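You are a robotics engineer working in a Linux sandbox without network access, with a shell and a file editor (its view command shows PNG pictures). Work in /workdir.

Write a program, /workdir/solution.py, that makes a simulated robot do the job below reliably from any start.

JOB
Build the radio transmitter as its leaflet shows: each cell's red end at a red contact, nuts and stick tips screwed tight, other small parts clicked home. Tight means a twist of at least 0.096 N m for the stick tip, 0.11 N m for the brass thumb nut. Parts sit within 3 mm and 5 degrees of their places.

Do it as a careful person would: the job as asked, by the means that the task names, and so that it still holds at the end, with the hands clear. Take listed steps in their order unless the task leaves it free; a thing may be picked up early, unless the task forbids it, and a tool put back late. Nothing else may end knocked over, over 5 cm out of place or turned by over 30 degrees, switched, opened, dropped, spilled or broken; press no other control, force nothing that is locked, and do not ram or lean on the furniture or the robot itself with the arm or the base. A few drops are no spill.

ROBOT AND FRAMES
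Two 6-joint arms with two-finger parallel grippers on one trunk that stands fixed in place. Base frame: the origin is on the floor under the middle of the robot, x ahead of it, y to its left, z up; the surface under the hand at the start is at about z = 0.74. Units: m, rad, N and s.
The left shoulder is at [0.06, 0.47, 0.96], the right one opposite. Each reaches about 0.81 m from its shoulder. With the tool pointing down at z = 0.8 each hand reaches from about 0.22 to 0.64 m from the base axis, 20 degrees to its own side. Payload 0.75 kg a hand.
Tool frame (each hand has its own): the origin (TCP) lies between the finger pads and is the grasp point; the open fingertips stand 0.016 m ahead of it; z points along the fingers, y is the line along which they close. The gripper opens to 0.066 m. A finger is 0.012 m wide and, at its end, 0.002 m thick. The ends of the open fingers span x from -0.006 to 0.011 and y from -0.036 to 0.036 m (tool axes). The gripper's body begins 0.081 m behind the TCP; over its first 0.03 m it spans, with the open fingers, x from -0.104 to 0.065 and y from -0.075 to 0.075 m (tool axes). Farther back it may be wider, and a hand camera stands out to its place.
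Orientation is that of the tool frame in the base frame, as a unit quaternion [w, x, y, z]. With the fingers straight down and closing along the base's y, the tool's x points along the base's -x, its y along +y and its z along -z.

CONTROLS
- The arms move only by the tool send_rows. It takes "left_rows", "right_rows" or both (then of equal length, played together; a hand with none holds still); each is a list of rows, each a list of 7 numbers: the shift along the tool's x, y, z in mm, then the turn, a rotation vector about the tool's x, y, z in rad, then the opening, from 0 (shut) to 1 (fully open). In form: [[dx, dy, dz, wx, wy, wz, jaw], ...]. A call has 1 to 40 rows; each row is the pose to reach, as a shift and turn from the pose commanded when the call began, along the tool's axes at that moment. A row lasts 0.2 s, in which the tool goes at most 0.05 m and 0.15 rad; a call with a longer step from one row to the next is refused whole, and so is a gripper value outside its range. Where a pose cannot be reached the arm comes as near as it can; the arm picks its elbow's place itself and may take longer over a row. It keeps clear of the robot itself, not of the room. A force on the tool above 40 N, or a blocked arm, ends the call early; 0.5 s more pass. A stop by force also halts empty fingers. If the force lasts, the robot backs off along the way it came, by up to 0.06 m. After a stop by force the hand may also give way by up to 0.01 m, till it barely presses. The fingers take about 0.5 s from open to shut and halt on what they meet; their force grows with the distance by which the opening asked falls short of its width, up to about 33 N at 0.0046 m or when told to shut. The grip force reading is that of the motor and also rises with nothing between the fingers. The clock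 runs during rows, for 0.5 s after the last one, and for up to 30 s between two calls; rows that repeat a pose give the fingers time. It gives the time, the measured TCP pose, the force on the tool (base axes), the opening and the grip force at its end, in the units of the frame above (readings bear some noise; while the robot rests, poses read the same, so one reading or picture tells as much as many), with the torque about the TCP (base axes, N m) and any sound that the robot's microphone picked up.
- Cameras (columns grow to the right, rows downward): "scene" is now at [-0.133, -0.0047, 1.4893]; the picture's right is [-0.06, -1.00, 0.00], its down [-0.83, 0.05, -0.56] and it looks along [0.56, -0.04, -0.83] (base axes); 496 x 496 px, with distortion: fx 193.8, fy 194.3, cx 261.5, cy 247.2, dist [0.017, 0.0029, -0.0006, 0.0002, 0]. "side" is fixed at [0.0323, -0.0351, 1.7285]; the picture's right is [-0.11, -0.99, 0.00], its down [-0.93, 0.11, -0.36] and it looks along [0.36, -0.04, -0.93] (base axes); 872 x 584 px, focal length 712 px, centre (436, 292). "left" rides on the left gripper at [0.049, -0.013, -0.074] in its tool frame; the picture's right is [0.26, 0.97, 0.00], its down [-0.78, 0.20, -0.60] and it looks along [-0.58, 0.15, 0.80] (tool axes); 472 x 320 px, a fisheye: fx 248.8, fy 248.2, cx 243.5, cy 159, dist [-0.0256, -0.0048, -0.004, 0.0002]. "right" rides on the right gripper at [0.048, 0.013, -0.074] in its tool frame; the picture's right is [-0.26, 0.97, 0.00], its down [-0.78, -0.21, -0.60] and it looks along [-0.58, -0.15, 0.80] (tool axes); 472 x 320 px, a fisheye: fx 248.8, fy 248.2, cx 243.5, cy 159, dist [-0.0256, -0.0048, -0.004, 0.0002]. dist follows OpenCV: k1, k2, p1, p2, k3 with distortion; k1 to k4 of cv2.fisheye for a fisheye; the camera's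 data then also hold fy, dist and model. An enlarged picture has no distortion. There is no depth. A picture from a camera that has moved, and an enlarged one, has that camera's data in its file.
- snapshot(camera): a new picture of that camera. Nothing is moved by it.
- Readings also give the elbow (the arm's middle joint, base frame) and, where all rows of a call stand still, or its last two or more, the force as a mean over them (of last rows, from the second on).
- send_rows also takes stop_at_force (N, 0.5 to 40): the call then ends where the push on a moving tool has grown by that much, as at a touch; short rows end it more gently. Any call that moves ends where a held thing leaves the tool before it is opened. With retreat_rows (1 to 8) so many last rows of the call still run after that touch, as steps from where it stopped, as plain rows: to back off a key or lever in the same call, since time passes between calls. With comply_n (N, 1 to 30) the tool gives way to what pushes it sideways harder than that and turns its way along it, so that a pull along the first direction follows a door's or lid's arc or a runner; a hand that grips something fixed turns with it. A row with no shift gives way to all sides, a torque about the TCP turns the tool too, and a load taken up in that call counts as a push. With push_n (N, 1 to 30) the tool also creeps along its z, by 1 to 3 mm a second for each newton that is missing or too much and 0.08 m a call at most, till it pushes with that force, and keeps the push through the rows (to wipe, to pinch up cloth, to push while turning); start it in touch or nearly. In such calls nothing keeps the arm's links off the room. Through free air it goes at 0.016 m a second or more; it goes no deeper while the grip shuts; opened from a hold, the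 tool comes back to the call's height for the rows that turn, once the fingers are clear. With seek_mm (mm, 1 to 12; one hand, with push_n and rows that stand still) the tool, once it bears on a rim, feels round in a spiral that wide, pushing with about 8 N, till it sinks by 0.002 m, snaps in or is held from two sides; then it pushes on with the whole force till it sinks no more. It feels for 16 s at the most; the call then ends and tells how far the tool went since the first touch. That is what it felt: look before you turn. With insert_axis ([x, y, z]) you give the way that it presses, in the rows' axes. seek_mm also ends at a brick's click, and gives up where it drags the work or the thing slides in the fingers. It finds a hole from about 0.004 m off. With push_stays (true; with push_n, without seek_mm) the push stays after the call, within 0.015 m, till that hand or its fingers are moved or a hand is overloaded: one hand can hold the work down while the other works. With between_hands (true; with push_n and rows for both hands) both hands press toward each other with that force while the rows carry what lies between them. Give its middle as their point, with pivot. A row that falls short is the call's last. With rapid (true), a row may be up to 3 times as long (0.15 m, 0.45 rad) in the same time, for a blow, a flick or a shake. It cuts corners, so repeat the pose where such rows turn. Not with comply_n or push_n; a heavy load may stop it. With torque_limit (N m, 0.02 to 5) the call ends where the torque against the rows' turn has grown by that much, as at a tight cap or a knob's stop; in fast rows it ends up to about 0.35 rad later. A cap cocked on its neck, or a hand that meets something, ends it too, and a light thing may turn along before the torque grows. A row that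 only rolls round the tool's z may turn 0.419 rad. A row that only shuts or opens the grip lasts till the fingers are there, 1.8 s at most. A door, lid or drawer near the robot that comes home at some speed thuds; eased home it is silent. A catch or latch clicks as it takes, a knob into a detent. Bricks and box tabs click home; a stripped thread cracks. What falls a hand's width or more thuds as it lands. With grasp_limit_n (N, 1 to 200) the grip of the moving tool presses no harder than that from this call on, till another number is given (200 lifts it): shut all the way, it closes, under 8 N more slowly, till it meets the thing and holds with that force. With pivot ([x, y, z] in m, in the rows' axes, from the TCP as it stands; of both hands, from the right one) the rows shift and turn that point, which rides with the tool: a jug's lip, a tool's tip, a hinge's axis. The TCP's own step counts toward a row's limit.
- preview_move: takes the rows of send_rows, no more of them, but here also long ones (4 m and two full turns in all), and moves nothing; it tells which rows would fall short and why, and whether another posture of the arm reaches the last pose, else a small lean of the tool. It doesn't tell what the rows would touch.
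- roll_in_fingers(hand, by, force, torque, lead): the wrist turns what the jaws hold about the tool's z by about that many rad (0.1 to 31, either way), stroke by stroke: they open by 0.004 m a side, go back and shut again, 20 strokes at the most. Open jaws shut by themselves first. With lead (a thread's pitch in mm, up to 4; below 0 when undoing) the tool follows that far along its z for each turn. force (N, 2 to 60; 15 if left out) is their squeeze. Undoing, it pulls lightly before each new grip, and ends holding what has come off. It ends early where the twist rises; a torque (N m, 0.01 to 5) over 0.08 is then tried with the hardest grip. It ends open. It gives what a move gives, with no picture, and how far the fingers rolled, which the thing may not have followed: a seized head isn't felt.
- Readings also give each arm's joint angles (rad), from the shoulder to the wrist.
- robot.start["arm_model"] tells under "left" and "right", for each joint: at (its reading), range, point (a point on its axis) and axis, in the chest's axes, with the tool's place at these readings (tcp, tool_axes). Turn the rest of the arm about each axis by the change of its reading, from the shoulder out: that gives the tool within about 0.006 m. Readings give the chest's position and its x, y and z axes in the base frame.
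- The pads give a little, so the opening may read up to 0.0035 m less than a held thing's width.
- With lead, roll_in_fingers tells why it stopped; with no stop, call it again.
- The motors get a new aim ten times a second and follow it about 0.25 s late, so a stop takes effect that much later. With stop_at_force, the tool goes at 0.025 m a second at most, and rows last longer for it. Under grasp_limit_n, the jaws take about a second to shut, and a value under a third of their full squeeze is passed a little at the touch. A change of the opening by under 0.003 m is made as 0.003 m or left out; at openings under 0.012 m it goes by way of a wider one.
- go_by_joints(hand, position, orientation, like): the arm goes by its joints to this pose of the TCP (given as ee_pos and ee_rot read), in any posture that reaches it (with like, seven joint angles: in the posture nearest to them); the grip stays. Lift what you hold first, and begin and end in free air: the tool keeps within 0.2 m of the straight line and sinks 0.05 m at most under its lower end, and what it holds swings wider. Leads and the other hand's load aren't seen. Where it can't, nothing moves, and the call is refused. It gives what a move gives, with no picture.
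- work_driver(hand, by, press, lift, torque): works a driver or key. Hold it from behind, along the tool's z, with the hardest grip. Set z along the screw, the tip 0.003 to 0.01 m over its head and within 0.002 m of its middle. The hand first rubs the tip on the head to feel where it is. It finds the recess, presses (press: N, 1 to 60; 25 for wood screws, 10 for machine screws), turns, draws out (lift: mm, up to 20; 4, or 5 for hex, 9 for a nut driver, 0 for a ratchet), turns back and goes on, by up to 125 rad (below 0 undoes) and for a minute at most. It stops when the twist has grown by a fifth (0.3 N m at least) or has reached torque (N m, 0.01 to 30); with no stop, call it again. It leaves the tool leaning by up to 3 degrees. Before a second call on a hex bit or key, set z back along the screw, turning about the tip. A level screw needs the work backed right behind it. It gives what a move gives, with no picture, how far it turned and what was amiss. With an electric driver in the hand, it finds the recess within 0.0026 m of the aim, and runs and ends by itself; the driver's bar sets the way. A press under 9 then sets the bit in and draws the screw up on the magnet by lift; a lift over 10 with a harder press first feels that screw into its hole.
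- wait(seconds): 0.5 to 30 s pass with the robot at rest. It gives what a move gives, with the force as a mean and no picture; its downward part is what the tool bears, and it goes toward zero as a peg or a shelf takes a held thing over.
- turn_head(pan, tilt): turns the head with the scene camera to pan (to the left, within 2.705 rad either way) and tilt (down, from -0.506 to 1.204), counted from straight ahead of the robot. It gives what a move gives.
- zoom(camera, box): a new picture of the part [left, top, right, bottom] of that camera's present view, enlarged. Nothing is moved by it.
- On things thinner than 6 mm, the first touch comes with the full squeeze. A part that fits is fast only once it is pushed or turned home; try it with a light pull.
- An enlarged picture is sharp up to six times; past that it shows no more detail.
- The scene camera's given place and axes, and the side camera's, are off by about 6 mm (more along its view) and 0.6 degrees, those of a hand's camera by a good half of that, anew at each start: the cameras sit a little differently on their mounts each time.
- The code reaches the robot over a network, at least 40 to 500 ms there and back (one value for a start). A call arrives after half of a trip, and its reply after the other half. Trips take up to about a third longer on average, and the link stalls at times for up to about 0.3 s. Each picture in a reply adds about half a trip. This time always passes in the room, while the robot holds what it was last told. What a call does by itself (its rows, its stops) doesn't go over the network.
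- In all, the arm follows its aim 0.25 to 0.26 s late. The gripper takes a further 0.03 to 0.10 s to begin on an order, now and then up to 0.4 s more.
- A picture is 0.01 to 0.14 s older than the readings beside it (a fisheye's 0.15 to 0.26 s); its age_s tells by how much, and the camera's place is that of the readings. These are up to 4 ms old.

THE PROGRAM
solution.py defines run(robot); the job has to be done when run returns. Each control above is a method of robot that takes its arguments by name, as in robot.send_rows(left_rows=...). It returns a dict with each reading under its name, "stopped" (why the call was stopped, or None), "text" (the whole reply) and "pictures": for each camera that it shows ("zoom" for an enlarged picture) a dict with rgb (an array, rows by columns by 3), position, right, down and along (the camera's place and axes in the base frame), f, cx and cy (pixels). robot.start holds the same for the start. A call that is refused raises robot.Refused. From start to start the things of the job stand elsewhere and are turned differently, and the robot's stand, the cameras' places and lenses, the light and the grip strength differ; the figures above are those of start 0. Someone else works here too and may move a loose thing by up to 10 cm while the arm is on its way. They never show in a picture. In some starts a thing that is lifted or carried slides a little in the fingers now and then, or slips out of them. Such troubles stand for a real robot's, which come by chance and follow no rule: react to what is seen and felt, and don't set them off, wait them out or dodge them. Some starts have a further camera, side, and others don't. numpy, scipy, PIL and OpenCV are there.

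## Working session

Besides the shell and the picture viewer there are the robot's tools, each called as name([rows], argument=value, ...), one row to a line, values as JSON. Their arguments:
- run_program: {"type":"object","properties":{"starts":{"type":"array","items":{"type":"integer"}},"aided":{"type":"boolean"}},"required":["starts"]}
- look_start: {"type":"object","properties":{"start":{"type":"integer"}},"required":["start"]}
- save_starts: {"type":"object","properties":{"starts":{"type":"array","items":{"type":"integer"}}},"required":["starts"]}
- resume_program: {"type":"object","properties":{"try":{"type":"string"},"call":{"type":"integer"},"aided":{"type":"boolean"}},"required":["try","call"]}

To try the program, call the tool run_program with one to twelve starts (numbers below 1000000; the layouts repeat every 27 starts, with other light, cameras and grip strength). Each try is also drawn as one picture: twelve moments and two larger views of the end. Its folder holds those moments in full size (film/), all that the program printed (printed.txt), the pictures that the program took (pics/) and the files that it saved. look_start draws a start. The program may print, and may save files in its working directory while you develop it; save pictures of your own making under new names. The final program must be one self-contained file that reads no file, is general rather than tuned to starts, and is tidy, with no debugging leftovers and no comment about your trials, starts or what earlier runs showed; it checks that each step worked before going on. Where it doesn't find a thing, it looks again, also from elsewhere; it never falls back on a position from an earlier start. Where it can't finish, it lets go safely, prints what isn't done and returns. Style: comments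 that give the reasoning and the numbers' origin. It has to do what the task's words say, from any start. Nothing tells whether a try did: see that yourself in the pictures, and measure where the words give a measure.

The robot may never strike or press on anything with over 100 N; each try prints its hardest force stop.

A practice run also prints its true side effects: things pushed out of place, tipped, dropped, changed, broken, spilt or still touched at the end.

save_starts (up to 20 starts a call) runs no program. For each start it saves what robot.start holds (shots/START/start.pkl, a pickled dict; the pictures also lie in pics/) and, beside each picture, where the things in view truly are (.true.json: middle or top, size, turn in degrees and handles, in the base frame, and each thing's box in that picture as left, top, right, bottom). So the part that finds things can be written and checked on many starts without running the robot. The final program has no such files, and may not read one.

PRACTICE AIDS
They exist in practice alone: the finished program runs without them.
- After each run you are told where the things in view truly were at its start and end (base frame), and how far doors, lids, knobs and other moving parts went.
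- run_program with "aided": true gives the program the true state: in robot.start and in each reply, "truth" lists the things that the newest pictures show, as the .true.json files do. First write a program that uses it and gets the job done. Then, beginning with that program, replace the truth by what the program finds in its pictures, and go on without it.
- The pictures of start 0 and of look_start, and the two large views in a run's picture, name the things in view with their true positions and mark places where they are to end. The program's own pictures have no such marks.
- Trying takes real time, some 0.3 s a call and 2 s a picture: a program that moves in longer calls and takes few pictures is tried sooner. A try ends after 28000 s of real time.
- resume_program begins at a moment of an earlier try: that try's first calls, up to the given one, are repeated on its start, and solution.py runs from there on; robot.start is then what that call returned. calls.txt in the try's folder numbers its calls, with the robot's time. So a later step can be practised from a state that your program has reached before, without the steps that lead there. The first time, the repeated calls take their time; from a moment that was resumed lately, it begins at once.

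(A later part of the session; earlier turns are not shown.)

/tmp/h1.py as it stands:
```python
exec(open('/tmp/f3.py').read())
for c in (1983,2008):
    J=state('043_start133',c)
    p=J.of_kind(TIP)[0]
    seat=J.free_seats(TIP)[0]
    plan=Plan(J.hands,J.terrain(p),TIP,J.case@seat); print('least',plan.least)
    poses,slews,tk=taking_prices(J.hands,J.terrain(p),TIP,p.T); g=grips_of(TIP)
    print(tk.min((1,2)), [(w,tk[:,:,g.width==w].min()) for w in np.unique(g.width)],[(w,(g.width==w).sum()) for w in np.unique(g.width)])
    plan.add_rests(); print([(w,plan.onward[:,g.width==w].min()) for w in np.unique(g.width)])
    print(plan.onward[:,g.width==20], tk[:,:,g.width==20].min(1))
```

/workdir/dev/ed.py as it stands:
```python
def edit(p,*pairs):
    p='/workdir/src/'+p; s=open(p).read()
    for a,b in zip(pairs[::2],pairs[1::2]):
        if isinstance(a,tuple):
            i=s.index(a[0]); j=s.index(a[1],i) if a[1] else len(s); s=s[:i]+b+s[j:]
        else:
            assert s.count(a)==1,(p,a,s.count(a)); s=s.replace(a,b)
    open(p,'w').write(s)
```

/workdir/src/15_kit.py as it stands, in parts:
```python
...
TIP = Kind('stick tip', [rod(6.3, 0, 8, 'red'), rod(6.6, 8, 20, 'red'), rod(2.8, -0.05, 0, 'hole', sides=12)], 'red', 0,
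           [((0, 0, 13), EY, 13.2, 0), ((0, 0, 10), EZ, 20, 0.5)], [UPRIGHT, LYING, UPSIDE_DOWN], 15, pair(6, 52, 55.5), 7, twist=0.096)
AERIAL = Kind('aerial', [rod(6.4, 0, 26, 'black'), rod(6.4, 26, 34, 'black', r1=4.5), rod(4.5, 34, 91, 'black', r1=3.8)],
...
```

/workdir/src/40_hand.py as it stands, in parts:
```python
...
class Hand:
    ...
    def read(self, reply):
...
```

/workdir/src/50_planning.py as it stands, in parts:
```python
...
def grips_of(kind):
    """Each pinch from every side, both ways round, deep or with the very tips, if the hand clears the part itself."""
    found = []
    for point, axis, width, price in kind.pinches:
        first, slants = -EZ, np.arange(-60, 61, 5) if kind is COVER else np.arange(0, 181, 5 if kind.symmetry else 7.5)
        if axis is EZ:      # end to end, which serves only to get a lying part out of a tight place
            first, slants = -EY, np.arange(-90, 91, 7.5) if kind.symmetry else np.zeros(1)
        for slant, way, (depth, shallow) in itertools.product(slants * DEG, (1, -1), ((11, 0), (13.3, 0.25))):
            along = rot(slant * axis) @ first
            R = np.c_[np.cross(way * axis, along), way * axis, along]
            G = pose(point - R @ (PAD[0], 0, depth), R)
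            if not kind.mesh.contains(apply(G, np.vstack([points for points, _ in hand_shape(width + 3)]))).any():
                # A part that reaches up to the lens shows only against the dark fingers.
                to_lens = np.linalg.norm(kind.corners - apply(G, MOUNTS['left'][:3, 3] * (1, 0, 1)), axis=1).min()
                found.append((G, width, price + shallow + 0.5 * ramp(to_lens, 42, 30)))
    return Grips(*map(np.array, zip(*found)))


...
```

View /tmp/m.png

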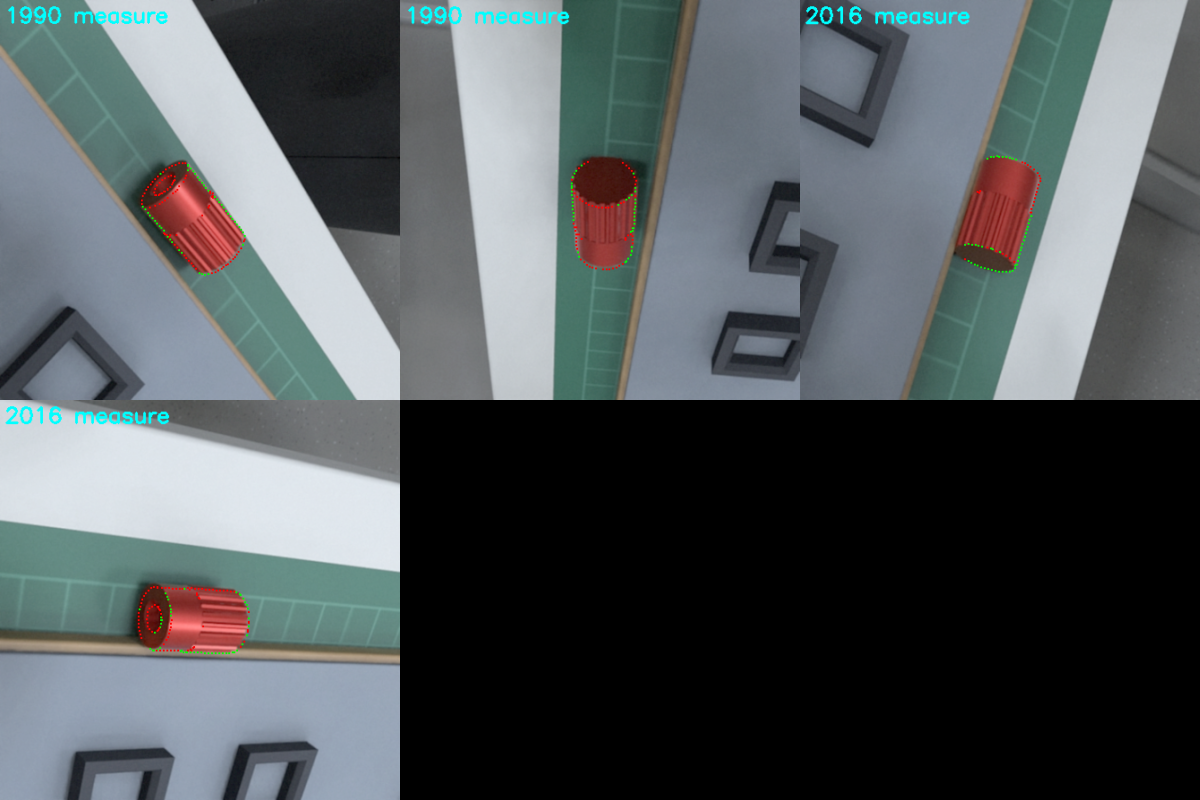

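```bash
cd /workdir; grep -h "gripped" runs/*/trace.txt | awk '{print $4}' | sort | uniq -c | sort -k2 -n | head -30; cp -r src old/src_ctx8; python3 - <<'E'
exec(open('dev/ed.py').read())
edit('50_planning.py',"first, slants = -EY, np.arange(-90, 91, 7.5) if kind.symmetry else np.zeros(1)","first, slants = (-EY, np.arange(-90, 91, 7.5)) if kind.symmetry else (-EX, np.zeros(1))")
edit('15_kit.py',"((0, 0, 10), EZ, 20, 0.5)]","((0, 0, 10), EZ, 20, 0.5), ((4, 0, 10), EZ, 20, 0.9)]")
E
python3 /tmp/h1.py; cat /tmp/g9.py; cat solution.py
```

```text
     36 7.60
      1 11.20
     27 12.80
    544 13.20
      1 13.50
      2 16.00
    166 18
    878 19.70
      1 20
      1 21.40
     31 22.00
     31 23.60
      1 24.00
      5 35.20
     32 36.00
      2 41.60
    109 46
least 0.33692712
[inf 1.1] [(np.float64(13.2), np.float32(inf)), (np.float64(20.0), np.float32(1.1))] [(np.float64(13.2), np.int64(100)), (np.float64(20.0), np.int64(8))]
[(np.float64(13.2), np.float64(0.3369271159172058)), (np.float64(20.0), np.float64(4.848352315301695))]
[[4.88 4.88 4.85 4.85 5.03 5.28 5.   5.25]
 [4.89 4.89 5.01 5.01 5.04 5.29 5.16 5.41]] [[ inf  inf  inf  inf  inf  inf  inf  inf]
 [1.25 1.1  1.25 1.1  1.25 1.4  1.25 1.4 ]]
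least 0.33692712
[ inf 1.82] [(np.float64(13.2), np.float64(inf)), (np.float64(20.0), np.float64(1.815757393836975))] [(np.float64(13.2), np.int64(100)), (np.float64(20.0), np.int64(8))]
[(np.float64(13.2), np.float64(0.3369271159172058)), (np.float64(20.0), np.float64(4.848352315301695))]
[[4.88 4.88 4.85 4.85 5.03 5.28 5.   5.25]
 [4.89 4.89 5.01 5.01 5.04 5.29 5.16 5.41]] [[ inf  inf  inf  inf  inf  inf  inf  inf]
 [ inf  inf  inf  inf  inf 1.85  inf 1.82]]
__name__='x'
exec(open('/workdir/dev/t_plan.py').read())
for d in sys.argv[1:]:
    S=pickle.load(open(f'runs/{d}/states.pkl','rb')); J=load_state(Job,None,S[min(S)]); t0=time.time()
    print(d,Sim(int(d.split('start')[1])%27,[(p.kind.name,p.T) for p in J.loose],J.case).go(),'%.0fs'%(time.time()-t0),flush=True)
exec(open('/workdir/dev/core2.py').read())
@dev(Job)
def run(job):
    job.build()
    any(job.attempt(job.park) for _ in range(3))
    print([(k.name,job.missing(k)) for k in LEAFLET if job.missing(k)] or 'built', job.trouble)
```

```bash
cd /workdir; cp solution.py dev/stub.py; sed "s/@dev(Job)/@dev(Job, resume=('043_start133',2008))/; s/    job.build()/    for k in (TIP,AERIAL):\n        for _ in range(6):\n            if job.missing(k): job.attempt(job.fit_one,k)/" dev/stub.py > solution.py; cat solution.py
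```

```text
exec(open('/workdir/dev/core2.py').read())
@dev(Job, resume=('043_start133',2008))
def run(job):
    for k in (TIP,AERIAL):
        for _ in range(6):
            if job.missing(k): job.attempt(job.fit_one,k)
    any(job.attempt(job.park) for _ in range(3))
    print([(k.name,job.missing(k)) for k in LEAFLET if job.missing(k)] or 'built', job.trouble)
```

resume_program(try="043_start133", call=2008)

```text
start 133: the program ran to its end; ended at 4091 s after 422 calls; force stops 0; side effects: none; picture: runs/044_start133/film.png
truly, at the start (base frame, m): stick unit middle [0.544, -0.155, 0.776], turned 178.0 degrees; stick unit middle [0.601, -0.249, 0.776], turned 174.0 degrees; transmitter cover middle [0.472, 0.181, 0.773], turned 4.0 degrees; lithium cell middle [0.315, 0.195, 0.757], turned -90.0 degrees; stick tip middle [0.276, -0.175, 0.746], turned -176.0 degrees; trim knob middle [0.287, 0.131, 0.756], turned 13.0 degrees; brass thumb nut middle [0.272, -0.249, 0.75], turned 89.0 degrees; lithium cell middle [0.332, 0.07, 0.757], turned -159.0 degrees; stick tip middle [0.32, -0.215, 0.758], turned -90.0 degrees; trim knob middle [0.498, -0.282, 0.756], turned 133.0 degrees; brass thumb nut middle [0.39, -0.27, 0.754], turned 141.0 degrees; display module middle [0.339, -0.268, 0.757], turned 151.0 degrees; radio module middle [0.599, -0.065, 0.76], turned 161.0 degrees; transmitter aerial middle [0.435, -0.275, 0.794], turned -90.0 degrees; grey project board middle [0.455, -0.02, 0.75], turned -90.0 degrees; transmitter case middle [0.485, -0.02, 0.773], turned -90.0 degrees
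truly, at the end (base frame, m): stick unit middle [0.471, -0.081, 0.782], turned 176.0 degrees; stick unit middle [0.477, 0.023, 0.782], turned 86.0 degrees; transmitter cover middle [0.468, -0.029, 0.779], turned -94.0 degrees; lithium cell middle [0.422, -0.067, 0.766], turned -93.0 degrees; stick tip middle [0.477, 0.023, 0.814], turned 93.0 degrees; trim knob middle [0.522, 0.016, 0.797], turned -46.0 degrees; brass thumb nut middle [0.479, 0.055, 0.794], turned 62.0 degrees; lithium cell middle [0.427, 0.015, 0.766], turned -94.0 degrees; stick tip middle [0.471, -0.081, 0.814], turned 142.0 degrees; trim knob middle [0.516, -0.079, 0.797], turned 50.0 degrees; brass thumb nut middle [0.469, -0.113, 0.794], turned -158.0 degrees; display module middle [0.456, -0.028, 0.774], turned -93.0 degrees; radio module middle [0.51, -0.031, 0.776], turned 86.0 degrees; transmitter aerial middle [0.51, -0.031, 0.835], turned 0.0 degrees; dusting brush middle [0.34, 0.465, 0.783], turned -90.0 degrees; flux jar middle [0.345, 0.365, 0.765], turned -90.0 degrees
built None
calls 2430 real 266 s
```

```bash
cd /workdir; head -32 runs/044_start133/trace.txt | cut -c1-170; python3 dev/sum.py 043 | awk '/^#/||/!!/||/rim/||/</||/slid/' | grep -v "no way" | cut -c1-200
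```

```text
2011 overview case 0.93 [-0.11 -0.4   0.02 -0.    0.    0.  ]
2011 == state stick tip 2s
2011 options [(7.3, [-206, -183, 0], 52, 0)]
2019 measure stick tip 2 1.63 0.49 [-205.67 -183.77   -0.5 ] [-0.01  1.   -0.01]
2019 grip 7.25 right [-208.3  -183.58   16.95] [ 0.34 -0.01 -0.94] 20.00
2024 last look stick tip 0.67 90 0.80 [-0.27  0.14  0.01] [-0.19  0.13  0.54]
2028 settled 3 [ 0.24 -0.02  0.21] -0.40
2029 gripped 19.10 20.00 30.90
2032 in hand stick tip 0.58 0.69 80 [-0.43  0.54 -0.25  0.53 -0.3  -0.6 ]
2032 release 4.15 False [-140.    20.     6.6] [-1.  0.  0.] [ 0.01 -0.01 -1.  ]
2035 in hand stick tip 0.77 0.78 77 [-0.17  0.15 -0.02  0.11 -0.07 -0.06]
2039 settled 3 [0.76 0.34 0.05] 5.80
2049 measure stick tip 2 1.89 0.72 [-148.89   22.8     6.12] [-1.    0.02 -0.01]
2049 grip 3.42 left [-157.35   22.94   18.71] [ 0.62 -0.01 -0.79] 13.20
2058 last look stick tip 0.79 116 0.92 [0.67 0.23 0.31] [ 0.12 -0.49 -0.6 ]
2064 settled 5 [-0.71 -0.47 -0.67] 0.40
2065 gripped 11.80 13.20 31.20
2068 in hand stick tip 0.78 0.70 67 [-0.02  0.05  0.06 -0.11  0.22 -0.02]
2068 release 1.81 True [-7.71 43.85 55.5 ] [0. 0. 1.] [-0.18 -0.78 -0.6 ]
2073 in hand stick tip 0.78 0.69 59 [-0.19  0.23  0.46  0.03 -0.23 -0.05]
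2075 in hand stick tip 0.77 0.72 60 [ 0.08  0.1   0.15  0.02  0.04 -0.03]
2076 case 0.85 867 [-0.84 -0.47  0.03] [-0.21  0.11 -0.01]
2080 settled 3 [0.05 0.03 0.84] 0.60
2081 sink [0.04 0.23 8.58] [ 0.13 -0.14  0.  ] [0.4 0.8 0.6] 0
2082 sink [-0.78 -0.1   6.41] [0.36 0.25 0.23] [-1.9  2.4  1.1] 0
2083 sink [-0.71  0.54  3.63] [0.48 0.48 0.29] [-2.7  1.8  1.2] 0
2084 sink [ 0.86 -0.48  2.95] [0.57 0.06 0.69] [-0.1  0.5  0.8] 0
2085 sink [ 1.23 -0.08  2.54] [0.62 0.05 0.76] [0.3 0.2 1.3] 0
2086 sink [ 0.97 -0.14  2.26] [0.65 0.04 0.79] [-1.5  2.   2.8] 0
2087 sink [ 0.94 -0.29  2.24] [0.61 0.08 0.82] [0.3 1.  2.2] 0
2088 sink [ 0.65 -0.23  2.18] [0.41 0.14 0.66] [-0.3  0.9  4.5] 0
2098 case 0.73 1400 [ 0.15 -0.25 -0.44] [-0.31  0.03  0.18]
# 043_start128
453 modul: R3.9 rest slid@482 L2.9 rest m3 m4 !!552 the radio module is not where it seemed to be@measure;
628 displ: R0.3 slid@654 rim3 14N [0.2 0.1 0°]
1733 tip: R5.0 rest <stopped in row 8 right hand@1758> !!1758 the right arm was stopped: stopped in row 8 right hand : the held thing left the tool; the commanded pose is now the measured one@play;
# 043_start130
427 modul: R4.1 !!442 the radio module has moved@approach;
451 modul: R4.1 slid@475 rest R2.8 17N [0.3 -0.0 1°]
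566 displ: R0.3 slid@595 rim2 17N [0.1 0.0 1°]
645 cover: L1.6 slid@678 [0.3 0.1 0°]
# 043_start131
573 displ: R0.3 rim1 14N [0.1 -0.1 1°]
# 043_start133
286 unit: R1.1 slid@317 [0.5 0.3 0°]
571 displ: R0.4 rim3 14N [0.5 -0.1 2°]
647 cover: L1.4 slid@680 [0.5 -0.3 0°]
# 043_start150
447 modul: R3.0 rest <stopped in row 5 right hand@471> !!471 the right arm was stopped: stopped in row 5 right hand : the held thing left the tool; the commanded pose is now the measured one@play;
1690 knob: R1.9 rim1 17N [0.3 0.2 0°]
1757 tip: R0.2 rim2 [0.8 2.0 1°] str24/22° tw60:0.17 [0.4 0.0 1°]
# 043_start152
591 cover: L1.5 slid@623 [0.8 -0.5 0°]
```

```bash
cd /workdir; cat src/00_head.py src/20_vision.py
```

```text
"""Builds the radio transmitter kit with two arms, in the order of its leaflet.

The head camera finds the board, the case and the loose parts. Each hand camera first measures, on
the case, where its own arm truly is, and then measures each part before and after it is gripped.
A planner picks the hand and the grip, and sets a part down in between where it has to be turned
over or handed across. Parts are seated by feel, and every step is checked in a picture.
"""

import contextlib
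import functools
import itertools
from dataclasses import dataclass

import cv2
import numpy as np
from scipy.spatial.transform import Rotation
# ----------------------------------------------------------------------------------------------
# Seeing: draw the shapes as a camera would see them, then move them till their edges lie on the
# picture's edges.
# ----------------------------------------------------------------------------------------------

class View:
    """An undistorted picture and the camera's pose T (x right, y down, z along its sight)."""

    def __init__(self, rgb, f, cx, cy, T):
        self.rgb, self.f, self.centre, self.T = rgb, f, np.array([cx, cy]), T
        self.size = rgb.shape[1::-1]
        self.smooth = cv2.GaussianBlur(rgb.astype(np.float32), (0, 0), 0.7)

    def project(self, points):
        c = apply(inv(self.T), points)
        return self.f * c[..., :2] / np.maximum(c[..., 2:], 1e-3) + self.centre

    def ray(self, pixel):
        return self.T[:3, :3] @ unit(np.r_[(np.asarray(pixel) - self.centre) / self.f, 1])

    def on_level(self, pixel, z):
        d = self.ray(pixel)
        return self.T[:3, 3] + d * (z - self.T[2, 3]) / d[2]

    def inside(self, pixels, margin=0):
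        return np.all((pixels >= margin) & (pixels <= np.array(self.size) - 1 - margin), axis=-1)

    def shrunk(self, share):
        size = np.round(np.array(self.size) * share).astype(int)
        share = size[0] / self.size[0]
        return View(cv2.resize(self.rgb, tuple(size), interpolation=cv2.INTER_AREA), self.f * share,
                    *((self.centre + 0.5) * share - 0.5), self.T)


def tone(rgb):
    """Brightness on a scale where a step is a ratio, so edges of black plastic count as well."""
    return np.log(np.asarray(rgb, np.float32) + 25)


def clip_near(points, near=4.0):
    kept = []
    for a, b in zip(points, np.roll(points, -1, 0)):
        if a[2] >= near:
            kept.append(a)
        if (a[2] >= near) != (b[2] >= near):
            kept.append(a + (b - a) * (near - a[2]) / (b[2] - a[2]))
    return np.array(kept)


class Drawing:
    """What a view would show of things [(mesh, pose)]: colour, paint, 1 / depth and whose each pixel is."""

    def __init__(self, view, things, over=None):
        W, H = view.size
        if over is None:
            self.rgb = np.full((H, W, 3), 193, np.float32)
            self.nearness, self.paint = np.zeros((H, W), np.float32), np.full((H, W), PAINT['table'], np.uint8)
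        else:
            self.rgb, self.nearness, self.paint = over.rgb.copy(), over.nearness.copy(), over.paint.copy()
        self.owner = np.full((H, W), -1, np.int16)
        xs = ((np.arange(W) - view.centre[0]) / view.f).astype(np.float32)
        ys = ((np.arange(H) - view.centre[1]) / view.f).astype(np.float32)
        for number, (mesh, T) in enumerate(things):
            M = inv(view.T) @ T
            normals = mesh.normals @ M[:3, :3].T
            levels = mesh.levels + normals @ M[:3, 3]
            points = apply(M, mesh.points)
            pixels = view.f * points[:, :2] / np.maximum(points[:, 2:], 4.0) + view.centre
            starts = mesh.first[:-1]
            low, high = np.minimum.reduceat(pixels, starts), np.maximum.reduceat(pixels, starts)
            cut = np.minimum.reduceat(points[:, 2], starts) < 4.0
            shown = (levels < -1e-6) & (np.maximum.reduceat(points[:, 2], starts) > 4.0)
            shown &= cut | np.all((high >= 0) & (low < view.size), 1)
            # The room is lit from above: upright faces come out about half as bright as level ones.
            shade = 0.58 + 0.42 * np.clip(mesh.normals @ T[2, :3], -0.3, 1)
            for k in np.flatnonzero(shown):
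                corners = pixels[mesh.first[k]:mesh.first[k + 1]]
                if cut[k]:
                    clipped = clip_near(points[mesh.first[k]:mesh.first[k + 1]])
                    corners = view.f * clipped[:, :2] / clipped[:, 2:] + view.centre
                x0, y0 = np.maximum(corners.min(0), 0).astype(int)
                x1, y1 = np.minimum(corners.max(0) + 2, view.size).astype(int)
                if x1 <= x0 or y1 <= y0:
                    continue
                mask = np.zeros((y1 - y0, x1 - x0), np.uint8)
                cv2.fillConvexPoly(mask, np.round((corners - (x0, y0)) * 16).astype(np.int32), 1, shift=4)
                a, b, c = (normals[k] / levels[k]).astype(np.float32)
                near = np.minimum((a * xs[x0:x1] + c)[None] + (b * ys[y0:y1])[:, None],
                                  1 / max(points[mesh.first[k]:mesh.first[k + 1], 2].min(), 4.0))
                box = np.s_[y0:y1, x0:x1]
                mask = (mask > 0) & (near > self.nearness[box])
                np.copyto(self.nearness[box], near, where=mask)
                self.rgb[box][mask] = mesh.colours[k] * shade[k]
                self.paint[box][mask] = mesh.paints[k]
                self.owner[box][mask] = number


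def sample(image, pixels):
    pixels = pixels.astype(np.float32)
    return cv2.remap(image, pixels[..., 0], pixels[..., 1], cv2.INTER_LINEAR, borderMode=cv2.BORDER_REPLICATE)


class Edges:
    """Points on the visible edges of a mesh, each with the picture's profile across its edge."""

    def __init__(self, view, mesh, T, drawing, reach, most=700):
        eye = apply(inv(T), view.T[:3, 3])
        facing = (mesh.normals @ eye > mesh.levels)[mesh.sides]
        which = np.flatnonzero(np.where(mesh.smooth, facing.sum(1) == 1, facing.any(1)))
        depth = apply(inv(view.T) @ T, mesh.ends[which])[..., 2]
        which = which[depth.min(1) > 8]
        ends = view.project(apply(T, mesh.ends[which]))
        length = np.minimum(np.linalg.norm(ends[:, 1] - ends[:, 0], axis=1), 1500)
        # One point every 4 px along all the edges laid end to end.
        total = np.cumsum(length)
        at = np.arange(2.0, total[-1] if len(total) else 0, 4.0)
        k = np.searchsorted(total, at)
        share = 1 - (total[k] - at) / length[k]
        local = mesh.ends[which[k], 0] * (1 - share[:, None]) + mesh.ends[which[k], 1] * share[:, None]
        world = apply(T, local)
        pixels = view.project(world)
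        along = (ends[k, 1] - ends[k, 0]) / np.linalg.norm(ends[k, 1] - ends[k, 0], axis=1)[:, None]
        across = along[:, ::-1] * [1, -1]
        keep = view.inside(pixels, 4)
        self.count = 0
        if keep.sum() < 3:
            return
        edge, share, local, world, pixels, along, across = (
            v[keep] for v in (which[k], share, local, world, pixels, along, across))
        depth = apply(inv(view.T), world)[:, 2]
        # An edge shows where nothing stands before it and the drawing's colour changes across it.
        both = pixels[:, None] + np.array([-1.6, 1.6])[:, None] * across[:, None]
        column, row = np.round(both).astype(int).transpose(2, 0, 1)
        behind = 1 / np.maximum(drawing.nearness[row, column], 1e-9)
        step = np.diff(tone(drawing.rgb[row, column]), axis=1)[:, 0]
        contrast = np.linalg.norm(step, axis=1)
        slack = 1.0 + 5 * depth / view.f
        keep = (behind.min(1) > depth - 2.5 * slack) & (contrast > 0.12) & (drawing.owner[row, column] >= 0).any(1)
        keep &= behind.max(1) > depth - 0.5 * slack
        keep = np.flatnonzero(keep)
        keep = keep[np.linspace(0, len(keep) - 1, min(len(keep), most)).astype(int)]
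        self.count = len(keep)
        if not self.count:
            return
        self.view, self.edge, self.share, self.local = view, edge[keep], share[keep], local[keep]
        self.pixels, self.across, self.reach = pixels[keep], across[keep], reach
        self.contrast = contrast[keep]
        offsets = np.arange(-reach - 1, reach + 2)[:, None] * self.across[:, None] + self.pixels[:, None]
        profile = sum(sample(view.smooth, offsets + s * along[keep][:, None]) for s in (-1.3, 0, 1.3)) / 3
        slope = (profile[:, 2:] - profile[:, :-2]) / 2
        # Only a step of the expected sense counts; a fair one scores about 1, however strong.
        sense = step[keep] / self.contrast[:, None]
        self.rise = np.einsum('ntc,nc->nt', slope, sense)
        ratio = np.einsum('ntc,nc->nt', slope / (profile[:, 1:-1] + 25), sense)
        # Bright metal mirrors the room, so either side of its edges may be the lighter one.
        paints = drawing.paint[row[keep], column[keep]]
        shiny = np.isin(paints, [PAINT['gold'], PAINT['bore']]).all(1) | (paints == PAINT['chrome']).any(1)
        self.rise[shiny] = np.linalg.norm(slope[shiny], axis=2)
        ratio[shiny] = np.linalg.norm(slope[shiny] / (profile[shiny, 1:-1] + 25), axis=2)
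        self.contrast[shiny] = np.minimum(self.contrast[shiny], 0.6)
        self.score = np.tanh(np.maximum(ratio, 0) / (0.03 + 0.09 * self.contrast[:, None]))

    def offsets(self, T):
        """How far the points have moved across their edges at pose T, and the rate per nudge."""
        view, world = self.view, apply(T, self.local)
        c = apply(inv(view.T), world)
        moved = np.sum((view.project(world) - self.pixels) * self.across, 1)
        rate = np.c_[self.across, -np.sum(self.across * c[:, :2], 1) / c[:, 2]] * (view.f / c[:, 2:])
        rate = rate @ view.T[:3, :3].T
        return moved, np.c_[rate, np.cross(world - T[:3, 3], rate)]

    def nearest_step(self, moved, width):
        """For each point the likeliest step within about width px of where it is, and its score."""
        rise, t = self.rise, np.arange(-self.reach + 1, self.reach)
        peak = (rise[:, 1:-1] >= rise[:, :-2]) & (rise[:, 1:-1] > rise[:, 2:])
        merit = peak * self.score[:, 1:-1] * np.exp(-0.5 * ((t - moved[:, None]) / width) ** 2)
        k, rows = merit.argmax(1), np.arange(self.count)
        a, b, c = rise[rows, k], rise[rows, k + 1], rise[rows, k + 2]
        fine = np.clip(0.5 * (a - c) / np.minimum(a - 2 * b + c, -1e-6), -0.5, 0.5)
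        return t[k] + fine, self.score[rows, k + 1] * (merit[rows, k] > 0.01)


def search(edge_sets, T, cov, rng):
    """The nudge, of those that cov allows, that puts the most edge points on steps in the pictures."""
    rates = np.vstack([e.offsets(T)[1] for e in edge_sets])
    scores = np.vstack([e.score for e in edge_sets])
    some = np.linspace(0, len(rates) - 1, min(len(rates), 260)).astype(int)
    rates, scores, reach = rates[some], scores[some], edge_sets[0].reach
    root = np.linalg.cholesky(cov + 1e-12 * np.eye(6))
    rates = (rates @ root).astype(np.float32)
    rows = np.arange(len(rates)) * (2 * reach + 1)
    # Steps in the search shrink fastest along the directions that move the picture most.
    gains, axes = np.linalg.eigh(rates.T @ rates / len(rates))
    gains = np.sqrt(np.maximum(gains, 1e-9))
    crowd = rng.normal(size=(1500, 6)) * 1.1
    crowd[0] = 0
    for blur in (5.0, 3.5, 2.4, 1.6, 1.1, 0.8):
        if blur > 0.45 * reach:
            continue
        half = int(2.5 * blur) + 1
        bell = np.exp(-0.5 * (np.arange(-half, half + 1) / blur) ** 2)
        padded = np.pad(scores, ((0, 0), (half, half)))
        table = np.max([w * padded[:, i:i + 2 * reach + 1] for i, w in enumerate(bell)], axis=0)
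        table[:, [0, -1]] = 0
        for _ in range(2):
            at = np.clip(np.round(crowd.astype(np.float32) @ rates.T).astype(np.int32) + reach, 0, 2 * reach)
            merit = table.ravel()[at + rows].mean(1) - 0.004 * np.sum(crowd ** 2, 1)
            best = crowd[np.argsort(-merit)[:40]]
            steps = rng.normal(size=(40, 14, 6)) * np.minimum(0.6 * blur / gains, 0.6) @ axes.T
            crowd = np.vstack([best, (best[:, None] + steps).reshape(-1, 6)])
    return root @ crowd[0]


@dataclass
class Fit:
    T: np.ndarray
    cov: np.ndarray
    match: float        # share of the edge points that lie on a step in the picture
    count: int


def align(views, mesh, T, cov, backdrops=None, play=0.0, seek=True):
    """The mesh's pose that fits the views, starting from T with covariance cov.

    backdrops holds, for each view, a Drawing of everything else, which may hide parts of the mesh.
    Each camera may be about play mm off its given place.
    """
    backdrops = backdrops or [None] * len(views)
    start, prior, rng = T, np.linalg.inv(cov + 1e-12 * np.eye(6)), np.random.default_rng(0)
    slips, play = np.zeros((len(views), 3)), max(play, 1e-3)

    def edges(reach):
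        found = [Edges(v, mesh, shifted(T, s), Drawing(v, [(mesh, shifted(T, s))], b), reach)
                 for v, b, s in zip(views, backdrops, slips)]
        return {k: e for k, e in enumerate(found) if e.count}

    sets = edges(7)
    if seek and sets:
        rates = np.vstack([e.offsets(T)[1] for e in sets.values()])
        doubt = np.sqrt(np.percentile(np.sum(rates @ (cov + spread(play, 0)) * rates, 1), 80))
        T = nudged(T, search(list(edges(int(np.clip(3 * doubt, 6, 60))).values()), T, cov, rng))
        if play > 0.1 and len(views) > 1:
            for k, e in edges(int(np.clip(3 * play * np.abs(rates[:, :3]).max(), 6, 30))).items():
                slips[k] = search([e], T, spread(play, 0), rng)[:3]
        sets = edges(7)
    for widths in ((2.5, 1.8, 1.3, 1.0), (1.5, 1.0, 0.8, 0.8)):
        count = sum(e.count for e in sets.values())
        if count < 8:
            return Fit(start, cov, 0.0, 0)
        for width in widths:
            information = np.eye(6 + slips.size) / play ** 2
            information[:6, :6] = prior
            pull, hits = np.r_[prior @ gap(T, start), -slips.ravel() / play ** 2], 0
            for k, e in sets.items():
                moved, rate = e.offsets(shifted(T, slips[k]))
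                rate = np.c_[rate, np.kron(np.eye(len(views))[k], rate[:, :3])]
                found, score = e.nearest_step(moved, width)
                weight = score / (1 + ((found - moved) / (0.7 * width)) ** 2) ** 2
                # Neighbouring points err together (blur, bevels), so each counts as 1.5 px of noise.
                information += rate.T * weight @ rate / 1.5 ** 2
                pull += rate.T @ (weight * (found - moved)) / 1.5 ** 2
                hits += np.sum((score > 0.35) & (np.abs(found - moved) < 1.3))
            after = np.linalg.inv(information)
            step = after @ pull
            T, slips = nudged(T, step[:6]), slips + step[6:].reshape(-1, 3)
        if widths[0] > 2:
            sets = edges(7)
    return Fit(T, after[:6, :6], hits / count, count)


def mosaic(views, middle, size):
    """One view from several that were taken from the same place, looking at a point."""
    eye = views[0].T[:3, 3]
    along = unit(middle - eye)
    right = unit(np.cross(along, EZ))
    whole = View(np.zeros((size[1], size[0], 3), np.uint8), max(v.f for v in views), (size[0] - 1) / 2, (size[1] - 1) / 2,
                 pose(eye, np.c_[right, np.cross(along, right), along]))
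    rays = np.dstack([*np.meshgrid(*((np.arange(n) - c) / whole.f for n, c in zip(size, whole.centre))), np.ones(size[::-1])])
    rgb, best = np.zeros(whole.rgb.shape), np.zeros(size[::-1])
    for view in views:
        pixels = view.project(apply(whole.T, 1000 * rays))
        inset = np.minimum(pixels, np.array(view.size) - 1 - pixels).min(2)
        rgb[inset > best], best = sample(view.rgb, pixels)[inset > best], np.maximum(inset, best)
    rgb[best == 0] = PAINTS['table']
    return View(rgb.astype(np.uint8), whole.f, *whole.centre, whole.T)
```

```bash
cd /workdir; cat src/25_finding.py
```

```text
# ----------------------------------------------------------------------------------------------
# Finding a part by its colours, in any attitude, before its edges give the exact pose.
# ----------------------------------------------------------------------------------------------

# Each colour is a ray in the plane of log(R / G) and log(B / G): its bearing and half width in
# degrees, and the distance from grey at which it begins. The grey-blue board lies at (-0.11, 0.09).
HUES = dict(purple=(72, 22, 0.24), red=(0, 16, 0.4), orange=(-44, 21, 0.33), gold=(-79, 14, 0.2),
            lime=(-112, 17, 0.13), green=(-158, 14, 0.5), teal=(176, 11, 0.28), blue=(130, 22, 0.33))


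def colour_maps(view, backdrop):
    """How well each pixel fits each paint, from 0 to 1."""
    log = np.log(view.smooth + 12)
    a, b, light = log[..., 0] - log[..., 1], log[..., 2] - log[..., 1], view.smooth.mean(2)
    # Exposure and colour cast vary, so both are judged against the board where enough of it shows.
    board = (backdrop.paint == PAINT['board']) & (np.hypot(a + 0.11, b - 0.09) < 0.2)
    if board.sum() > 2000:
        a, b, light = a - np.median(a[board]) - 0.11, b - np.median(b[board]) + 0.09, light / np.percentile(light[board], 60)
    else:
        light = light / 115
    bearing, strength = np.arctan2(b, a) / DEG, np.hypot(a, b)
    maps = {name: ramp(np.abs((bearing - middle + 180) % 360 - 180), half + 3, half - 3) * ramp(strength, 0.8 * least, 1.2 * least)
            for name, (middle, half, least) in HUES.items()}
    plain = 1 - np.max(list(maps.values()), axis=0)
    maps.update(black=plain * ramp(light, 0.8, 0.6), white=plain * (0.4 + 0.6 * ramp(light, 1.05, 1.35)),
                hole=ramp(light, 0.7, 0.4), metal=0.6 * plain, chrome=0.3 + 0.3 * plain)
    # A lamp's glare on the display's glass speaks neither for it nor against it.
    maps['lime'] = np.maximum(maps['lime'], 0.5 * ramp(view.smooth.min(2), 190, 220))
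    return maps


@functools.cache
class Looks:
    """A part from 160 sides: for each, points spread evenly over its outline's area, and their paints."""

    def __init__(self, kind, points=110):
        mesh, self.middle, self.radius = kind.mesh, kind.middle, kind.radius
        z, a = np.linspace(-0.994, 0.994, 160), np.arange(160) * np.pi * (3 - np.sqrt(5))
        self.sides = np.c_[np.sqrt(1 - z ** 2) * np.cos(a), np.sqrt(1 - z ** 2) * np.sin(a), z]
        self.corners = kind.corners[np.unique((kind.corners @ self.sides.T).argmax(0))] - self.middle
        self.points, self.paints, self.areas, rng = [], [], [], np.random.default_rng(0)
        view = View(np.zeros((64, 64, 3)), 31 * 1000 / self.radius, 31.5, 31.5, None)
        for side in self.sides:
            view.T = pose(self.middle + 1000 * side, swing(EZ, -side))
            drawing = Drawing(view, [(mesh, np.eye(4))])
            rows, columns = np.nonzero(drawing.owner >= 0)
            self.areas.append(len(rows) * (self.radius / 31) ** 2)
            some = ((np.arange(points) + rng.random(points)) * len(rows) / points).astype(int)
            rows, columns = rows[some], columns[some]
            rays = np.c_[(np.c_[columns, rows] - view.centre) / view.f, np.ones(points)]
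            self.points.append(apply(view.T, rays / drawing.nearness[rows, columns][:, None]) - self.middle)
            self.paints.append(drawing.paint[rows, columns])
        self.points, self.areas = np.array(self.points, np.float32), np.array(self.areas)
        self.used, paints = np.unique(self.paints, return_inverse=True)
        self.paints = paints.reshape(len(self.sides), points)


class Evidence:
    """What one view says for and against a part at a given pose near a point."""

    def __init__(self, view, maps, backdrop, looks, near):
        self.view, self.looks = view, looks
        depth = apply(inv(view.T), near)[2]
        self.scale = view.f / depth
        half = int(self.scale * (2 * looks.radius + 15))
        middle = np.clip(np.round(view.project(near)).astype(int), 0, np.array(view.size) - 1)
        self.corner = np.maximum(middle - half, 0)
        box = np.s_[self.corner[1]:middle[1] + half + 1, self.corner[0]:middle[0] + half + 1]
        hidden = backdrop.nearness[box] > 1 / max(depth - looks.radius, 10)
        self.gains = []
        for paint in looks.used:
            name = list(PAINTS)[paint]
            gain = 2 * maps[name][box] - 1 if name in maps else np.zeros(hidden.shape, np.float32)
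            # The colour of a known thing is no sign of the part, nor is the lack of it behind one.
            known = cv2.dilate((backdrop.paint[box] == paint).astype(np.uint8), np.ones((5, 5))) > 0
            self.gains.append(np.where(hidden, 0, np.where(known, np.minimum(gain, 0), gain)).astype(np.float32))
        self.blur(0.3)

    def blur(self, mm):
        self.blurred = np.pad([cv2.GaussianBlur(g, (0, 0), mm * self.scale) for g in self.gains], ((0, 0), (1, 1), (1, 1)))

    def weigh(self, middles, turns):
        """For many poses: the mean gain over the outline, and its area."""
        view, looks = self.view, self.looks
        side = (np.einsum('nij,ni->nj', turns, view.T[:3, 3] - middles) @ looks.sides.T).argmax(1)
        to_camera = (view.T[:3, :3].T @ turns).astype(np.float32)
        c = looks.points[side] @ to_camera.transpose(0, 2, 1) + apply(inv(view.T), middles)[:, None].astype(np.float32)
        pixels = (view.f * c[..., :2] / c[..., 2:] + (view.centre - self.corner + 1.5)).astype(np.int32)
        rows, columns = (np.clip(pixels[..., 1 - k], 0, self.blurred.shape[1 + k] - 1) for k in (0, 1))
        return self.blurred[looks.paints[side], rows, columns].mean(1), looks.areas[side]


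def unsteadiness(kind, turns):
    """The angle between each attitude and the nearest in which the part stands or lies still on the level."""
    up = turns[..., 2, :]
    tilts = np.array([0] + [max(rest) for rest in kind.rests]) * DEG
    angle = np.abs(np.arccos(up[..., 2:].clip(-1, 1)) - tilts).min(-1)
    return np.maximum(angle, np.arccos(np.abs(up).max(-1).clip(0, 1))) if kind.symmetry else angle


def colour_merit(kind, evidence, ground, middles, turns, lenience=0.0):
    """The share of a typical outline that is rightly coloured, less the share that is wrongly so."""
    looks = Looks(kind)
    merit = np.mean([(gain + lenience) * area for gain, area in (e.weigh(middles, turns) for e in evidence)], axis=0)
    # A loose part neither sinks into the ground nor floats over it. It seldom leans, which helps a single view.
    corners = looks.corners @ turns.transpose(0, 2, 1) + middles[:, None]
    sunk = (ground.under(corners, -3) - corners[..., 2]).max(1)
    afloat = (corners[..., 2] - ground.under(corners, 3)).min(1)
    return (merit / looks.areas.mean() - 0.004 * np.maximum(sunk - 1, 0) ** 2 - 0.002 * np.maximum(afloat - 1, 0) ** 2
            - 0.12 / len(evidence) ** 2 * ramp(unsteadiness(kind, turns), 0, 20 * DEG))


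def colour_poses(kind, evidence, ground, near, guess=None, most=3):
    """The distinct poses that best explain the colours round a point, best first.

    With several views the point is about the part's middle; with one it is any spot of its colour.
    With a guess, the part leans up to about 25 degrees from that pose, on the same footing.
    """
    looks, rng, doubt = Looks(kind), np.random.default_rng(0), min(4 + 0.2 * kind.radius, 10)
    rests = Rotation.from_euler('xy', [UPRIGHT] + kind.rests, degrees=True).as_matrix()
    turns = np.concatenate([Rotation.random(1000 if len(evidence) == 1 else 4000, random_state=0).as_matrix(),
                            about_z(rng.uniform(0, 2 * np.pi, 3000)) @ rests[rng.integers(len(rests), size=3000)]])
    middles = near + rng.normal(size=(len(turns), 3)) * (0.3 if len(evidence) == 1 else 0.7) * doubt
    if guess is not None:
        turns = Rotation.from_rotvec(rng.normal(size=(1500, 3)) * 12 * DEG).as_matrix() @ guess[:3, :3]
        middles = guess[:3, 3] + turns @ kind.middle + rng.normal(size=(len(turns), 3)) * (1.5, 1.5, 0)
    elif len(evidence) == 1:
        coloured = looks.points[looks.used[looks.paints] == PAINT[kind.colour]]
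        middles -= np.einsum('nij,nj->ni', turns, rng.choice(coloured, len(turns)))
        # One view tells no distance; the part lies where the line of sight sets it on the ground.
        sight = unit(near - evidence[0].view.T[:3, 3])
        middles += np.outer(ground.under(near, -8) - (turns[:, 2] @ looks.corners.T).min(1) - middles[:, 2], sight / sight[2])
    keep = 60
    for step in (1.0, 0.8, 0.6, 0.45, 0.35, 0.25, 0.18, 0.12, 0.08):
        for e in evidence:
            e.blur(max(0.4 * step * doubt, 0.3))
        # Blur dilutes a colour, which must not favour the poses with the smallest outline.
        merit = colour_merit(kind, evidence, ground, middles, turns, max(0.6 * step - 0.1, 0))
        # Each line of descent goes on by itself, so that different attitudes stay in the race.
        best = np.argsort(-merit)[:keep] if step == 1 else merit.reshape(-1, 20).argmax(1) + 20 * np.arange(len(merit) // 20)
        best = best[np.argsort(-merit[best])[:keep]]
        found, keep = (middles[best], turns[best]), max(int(0.8 * keep), 16)
        jolt = rng.normal(size=(len(best), 20, 6)) * step * rng.uniform(0.2, 1, (len(best), 20, 1))
        jolt[:, 0], jolt[:, :10, 2:5] = 0, 0            # half of the trials only slide and spin on the level
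        middles = (found[0][:, None] + doubt * jolt[..., :3]).reshape(-1, 3)
        turns = (Rotation.from_rotvec(min(0.35, 1.2 * doubt / kind.radius) * jolt[..., 3:].reshape(-1, 3)).as_matrix()
                 @ np.repeat(found[1], 20, 0))
    poses = []
    for middle, turn in zip(*found):
        T = pose(middle - turn @ kind.middle, turn)
        if all(mismatch(T, other, kind.symmetry)[1] > 25 * DEG for other in poses):
            poses.append(T)
    return poses[:most]


def colour_spots(view, maps, backdrop, ground, kind):
    """Points on the table near which the kind's colour shows and no known thing accounts for it, likeliest first."""
    known = np.isin(backdrop.paint, [PAINT[name] for name in PAINTS if name not in ('table', 'board', 'wood', 'mat')
                                     and (name == kind.colour or kind.colour == 'black')])
    scale = view.f / np.linalg.norm(view.T[:3, 3] - view.on_level(view.centre, 0))
    shown = maps[kind.colour] * (cv2.dilate(known.astype(np.uint8), np.ones((int(4 * scale) | 1,) * 2)) == 0)
    size = scale * min(0.25 * np.sqrt(Looks(kind).areas.mean()), 9)
    # A spot stands out from what is round it, unlike a shirt of the same colour.
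    response = cv2.GaussianBlur(shown, (0, 0), size) - cv2.blur(shown, (int(12 * size),) * 2)
    rows, columns = np.nonzero((response > 0.08) & (response == cv2.dilate(response, np.ones((int(4 * size) | 1,) * 2))))
    spots = []
    for k in np.argsort(-response[rows, columns]):
        # The line of sight ends where it comes within half a part's height of the ground.
        line = np.array([view.on_level((columns[k], rows[k]), z) for z in range(70, -10, -2)])
        spot = line[np.argmax(line[:, 2] - ground.under(line, -8) <= min(kind.middle[2], 25))]
        if -255 < spot[0] < 175 and abs(spot[1]) < 335:
            spots.append(spot)
    return spots


def nearest_twin(T, like, symmetry):
    """Of the poses that look the same as T (symmetry: how many per turn about z, 0 if round), the one nearest to like."""
    R = T[:3, :3].T @ like[:3, :3]
    spin = np.arctan2(R[1, 0] - R[0, 1], R[0, 0] + R[1, 1])
    if symmetry:
        spin = np.round(spin * symmetry / (2 * np.pi)) * 2 * np.pi / symmetry
    return T @ pose(R=about_z(spin))


def mismatch(T, U, symmetry):
    """The distance and the angle between two poses of a part."""
    g = gap(nearest_twin(T, U, symmetry), U)
    return np.linalg.norm(g[:3]), np.linalg.norm(g[3:])


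@dataclass
class Shot:
    """A view with its colour maps and a drawing of the known things in it."""
    view: View
    backdrop: Drawing

    def __post_init__(self):
        self.maps = colour_maps(self.view, self.backdrop)

    def evidence(self, kind, near):
        return Evidence(self.view, self.maps, self.backdrop, Looks(kind), near)


def fit_in(shots, mesh, T, cov, play=0.0, seek=True):
    return align([shot.view for shot in shots], mesh, T, cov, [shot.backdrop for shot in shots], play, seek)


def merit_of(kind, shots, ground, T):
    middle = apply(T, kind.middle)
    return colour_merit(kind, [shot.evidence(kind, middle) for shot in shots], ground, middle[None], T[None, :3, :3])[0]


def ribbing(view, T, z):
    """How much the brightness ripples round the near side of a stick tip, z mm from its holed end."""
    x, y, _ = apply(inv(T), view.T[:3, 3])
    a = np.arctan2(y, x) + np.linspace(-0.8, 0.8, 33)
    bands = np.array([ring(6.4 * np.c_[np.cos(a), np.sin(a)], z + dz) for dz in (-1, 0, 1)])
    return np.abs(np.diff(tone(sample(view.smooth, view.project(apply(T, bands)))).mean((0, 2)), 2)).mean()


def at_rest(kind, ground, T, eye):
    """The nearest pose in which the part stands or lies flat on the ground, moved along a line of sight."""
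    R, middle = T[:3, :3], apply(T, kind.middle)
    up = min(np.vstack([np.eye(3), -np.eye(3)] if kind.symmetry else [EZ, -EZ, unit(R[2] * (1, 1, 0))]), key=lambda u: -u @ R[2])
    R = swing(R @ up, EZ) @ R
    sight = unit(middle - eye)
    middle = middle + sight / sight[2] * (ground.under(middle, -3) - ((kind.corners - kind.middle) @ R[2]).min() - middle[2])
    return pose(middle - R @ kind.middle, R)


def sharpened(kind, shots, ground, T):
    """A rough pose fitted to the edges: its score (about 1.5 for a good fit) and the pose."""
    size = 1.5 + 0.04 * kind.radius
    trials, found = [(T, spread(size, np.degrees(1.3 * size / kind.radius)), 0)], []
    if len(shots) == 1:
        # In one view a tilt is hard to tell from a shift, and most parts do lie flat.
        trials.append((at_rest(kind, ground, T, shots[0].view.T[:3, 3]),
                       spread([size, size, 0.5], [0.3, 0.3, np.degrees(1.5 * size / kind.radius)]), 0.05))
    for start, cov, bonus in trials:
        fit = fit_in(shots, kind.mesh, start, cov, 0.8 * (len(shots) > 1))
        if kind is TIP and len(shots) > 1:
            # Its two ends have the same outline, but only the upper one is ribbed.
            upper, lower = (sum(ribbing(shot.view, fit.T, z) for shot in shots) for z in (15, 5))
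            bonus += 0.3 * (upper - lower) / (upper + lower + 1e-6)
        found.append((merit_of(kind, shots, ground, fit.T) + fit.match + bonus, fit.T))
    return max(found, key=lambda f: f[0])


def pose_from(kind, shots, ground, guess):
    """For a part that several views show within about a centimetre of a guess: the best pose,
    its score, and its lead over the best in another attitude."""
    near = apply(guess, kind.middle)
    poses = [guess]
    if kind is not COVER:
        poses += colour_poses(kind, [shot.evidence(kind, near) for shot in shots], ground, near)
    found = [sharpened(kind, shots, ground, T) for T in poses]
    if kind in (NUT, KNOB, TIP):
        end_for_end = max(found, key=lambda f: f[0])[1] @ about(kind.middle, about_y(np.pi))
        found.append(sharpened(kind, shots, ground, end_for_end))
    score, T = max(found, key=lambda f: f[0])
    return T, score, score - max([other for other, U in found if mismatch(T, U, kind.symmetry)[1] > 25 * DEG], default=0)
```

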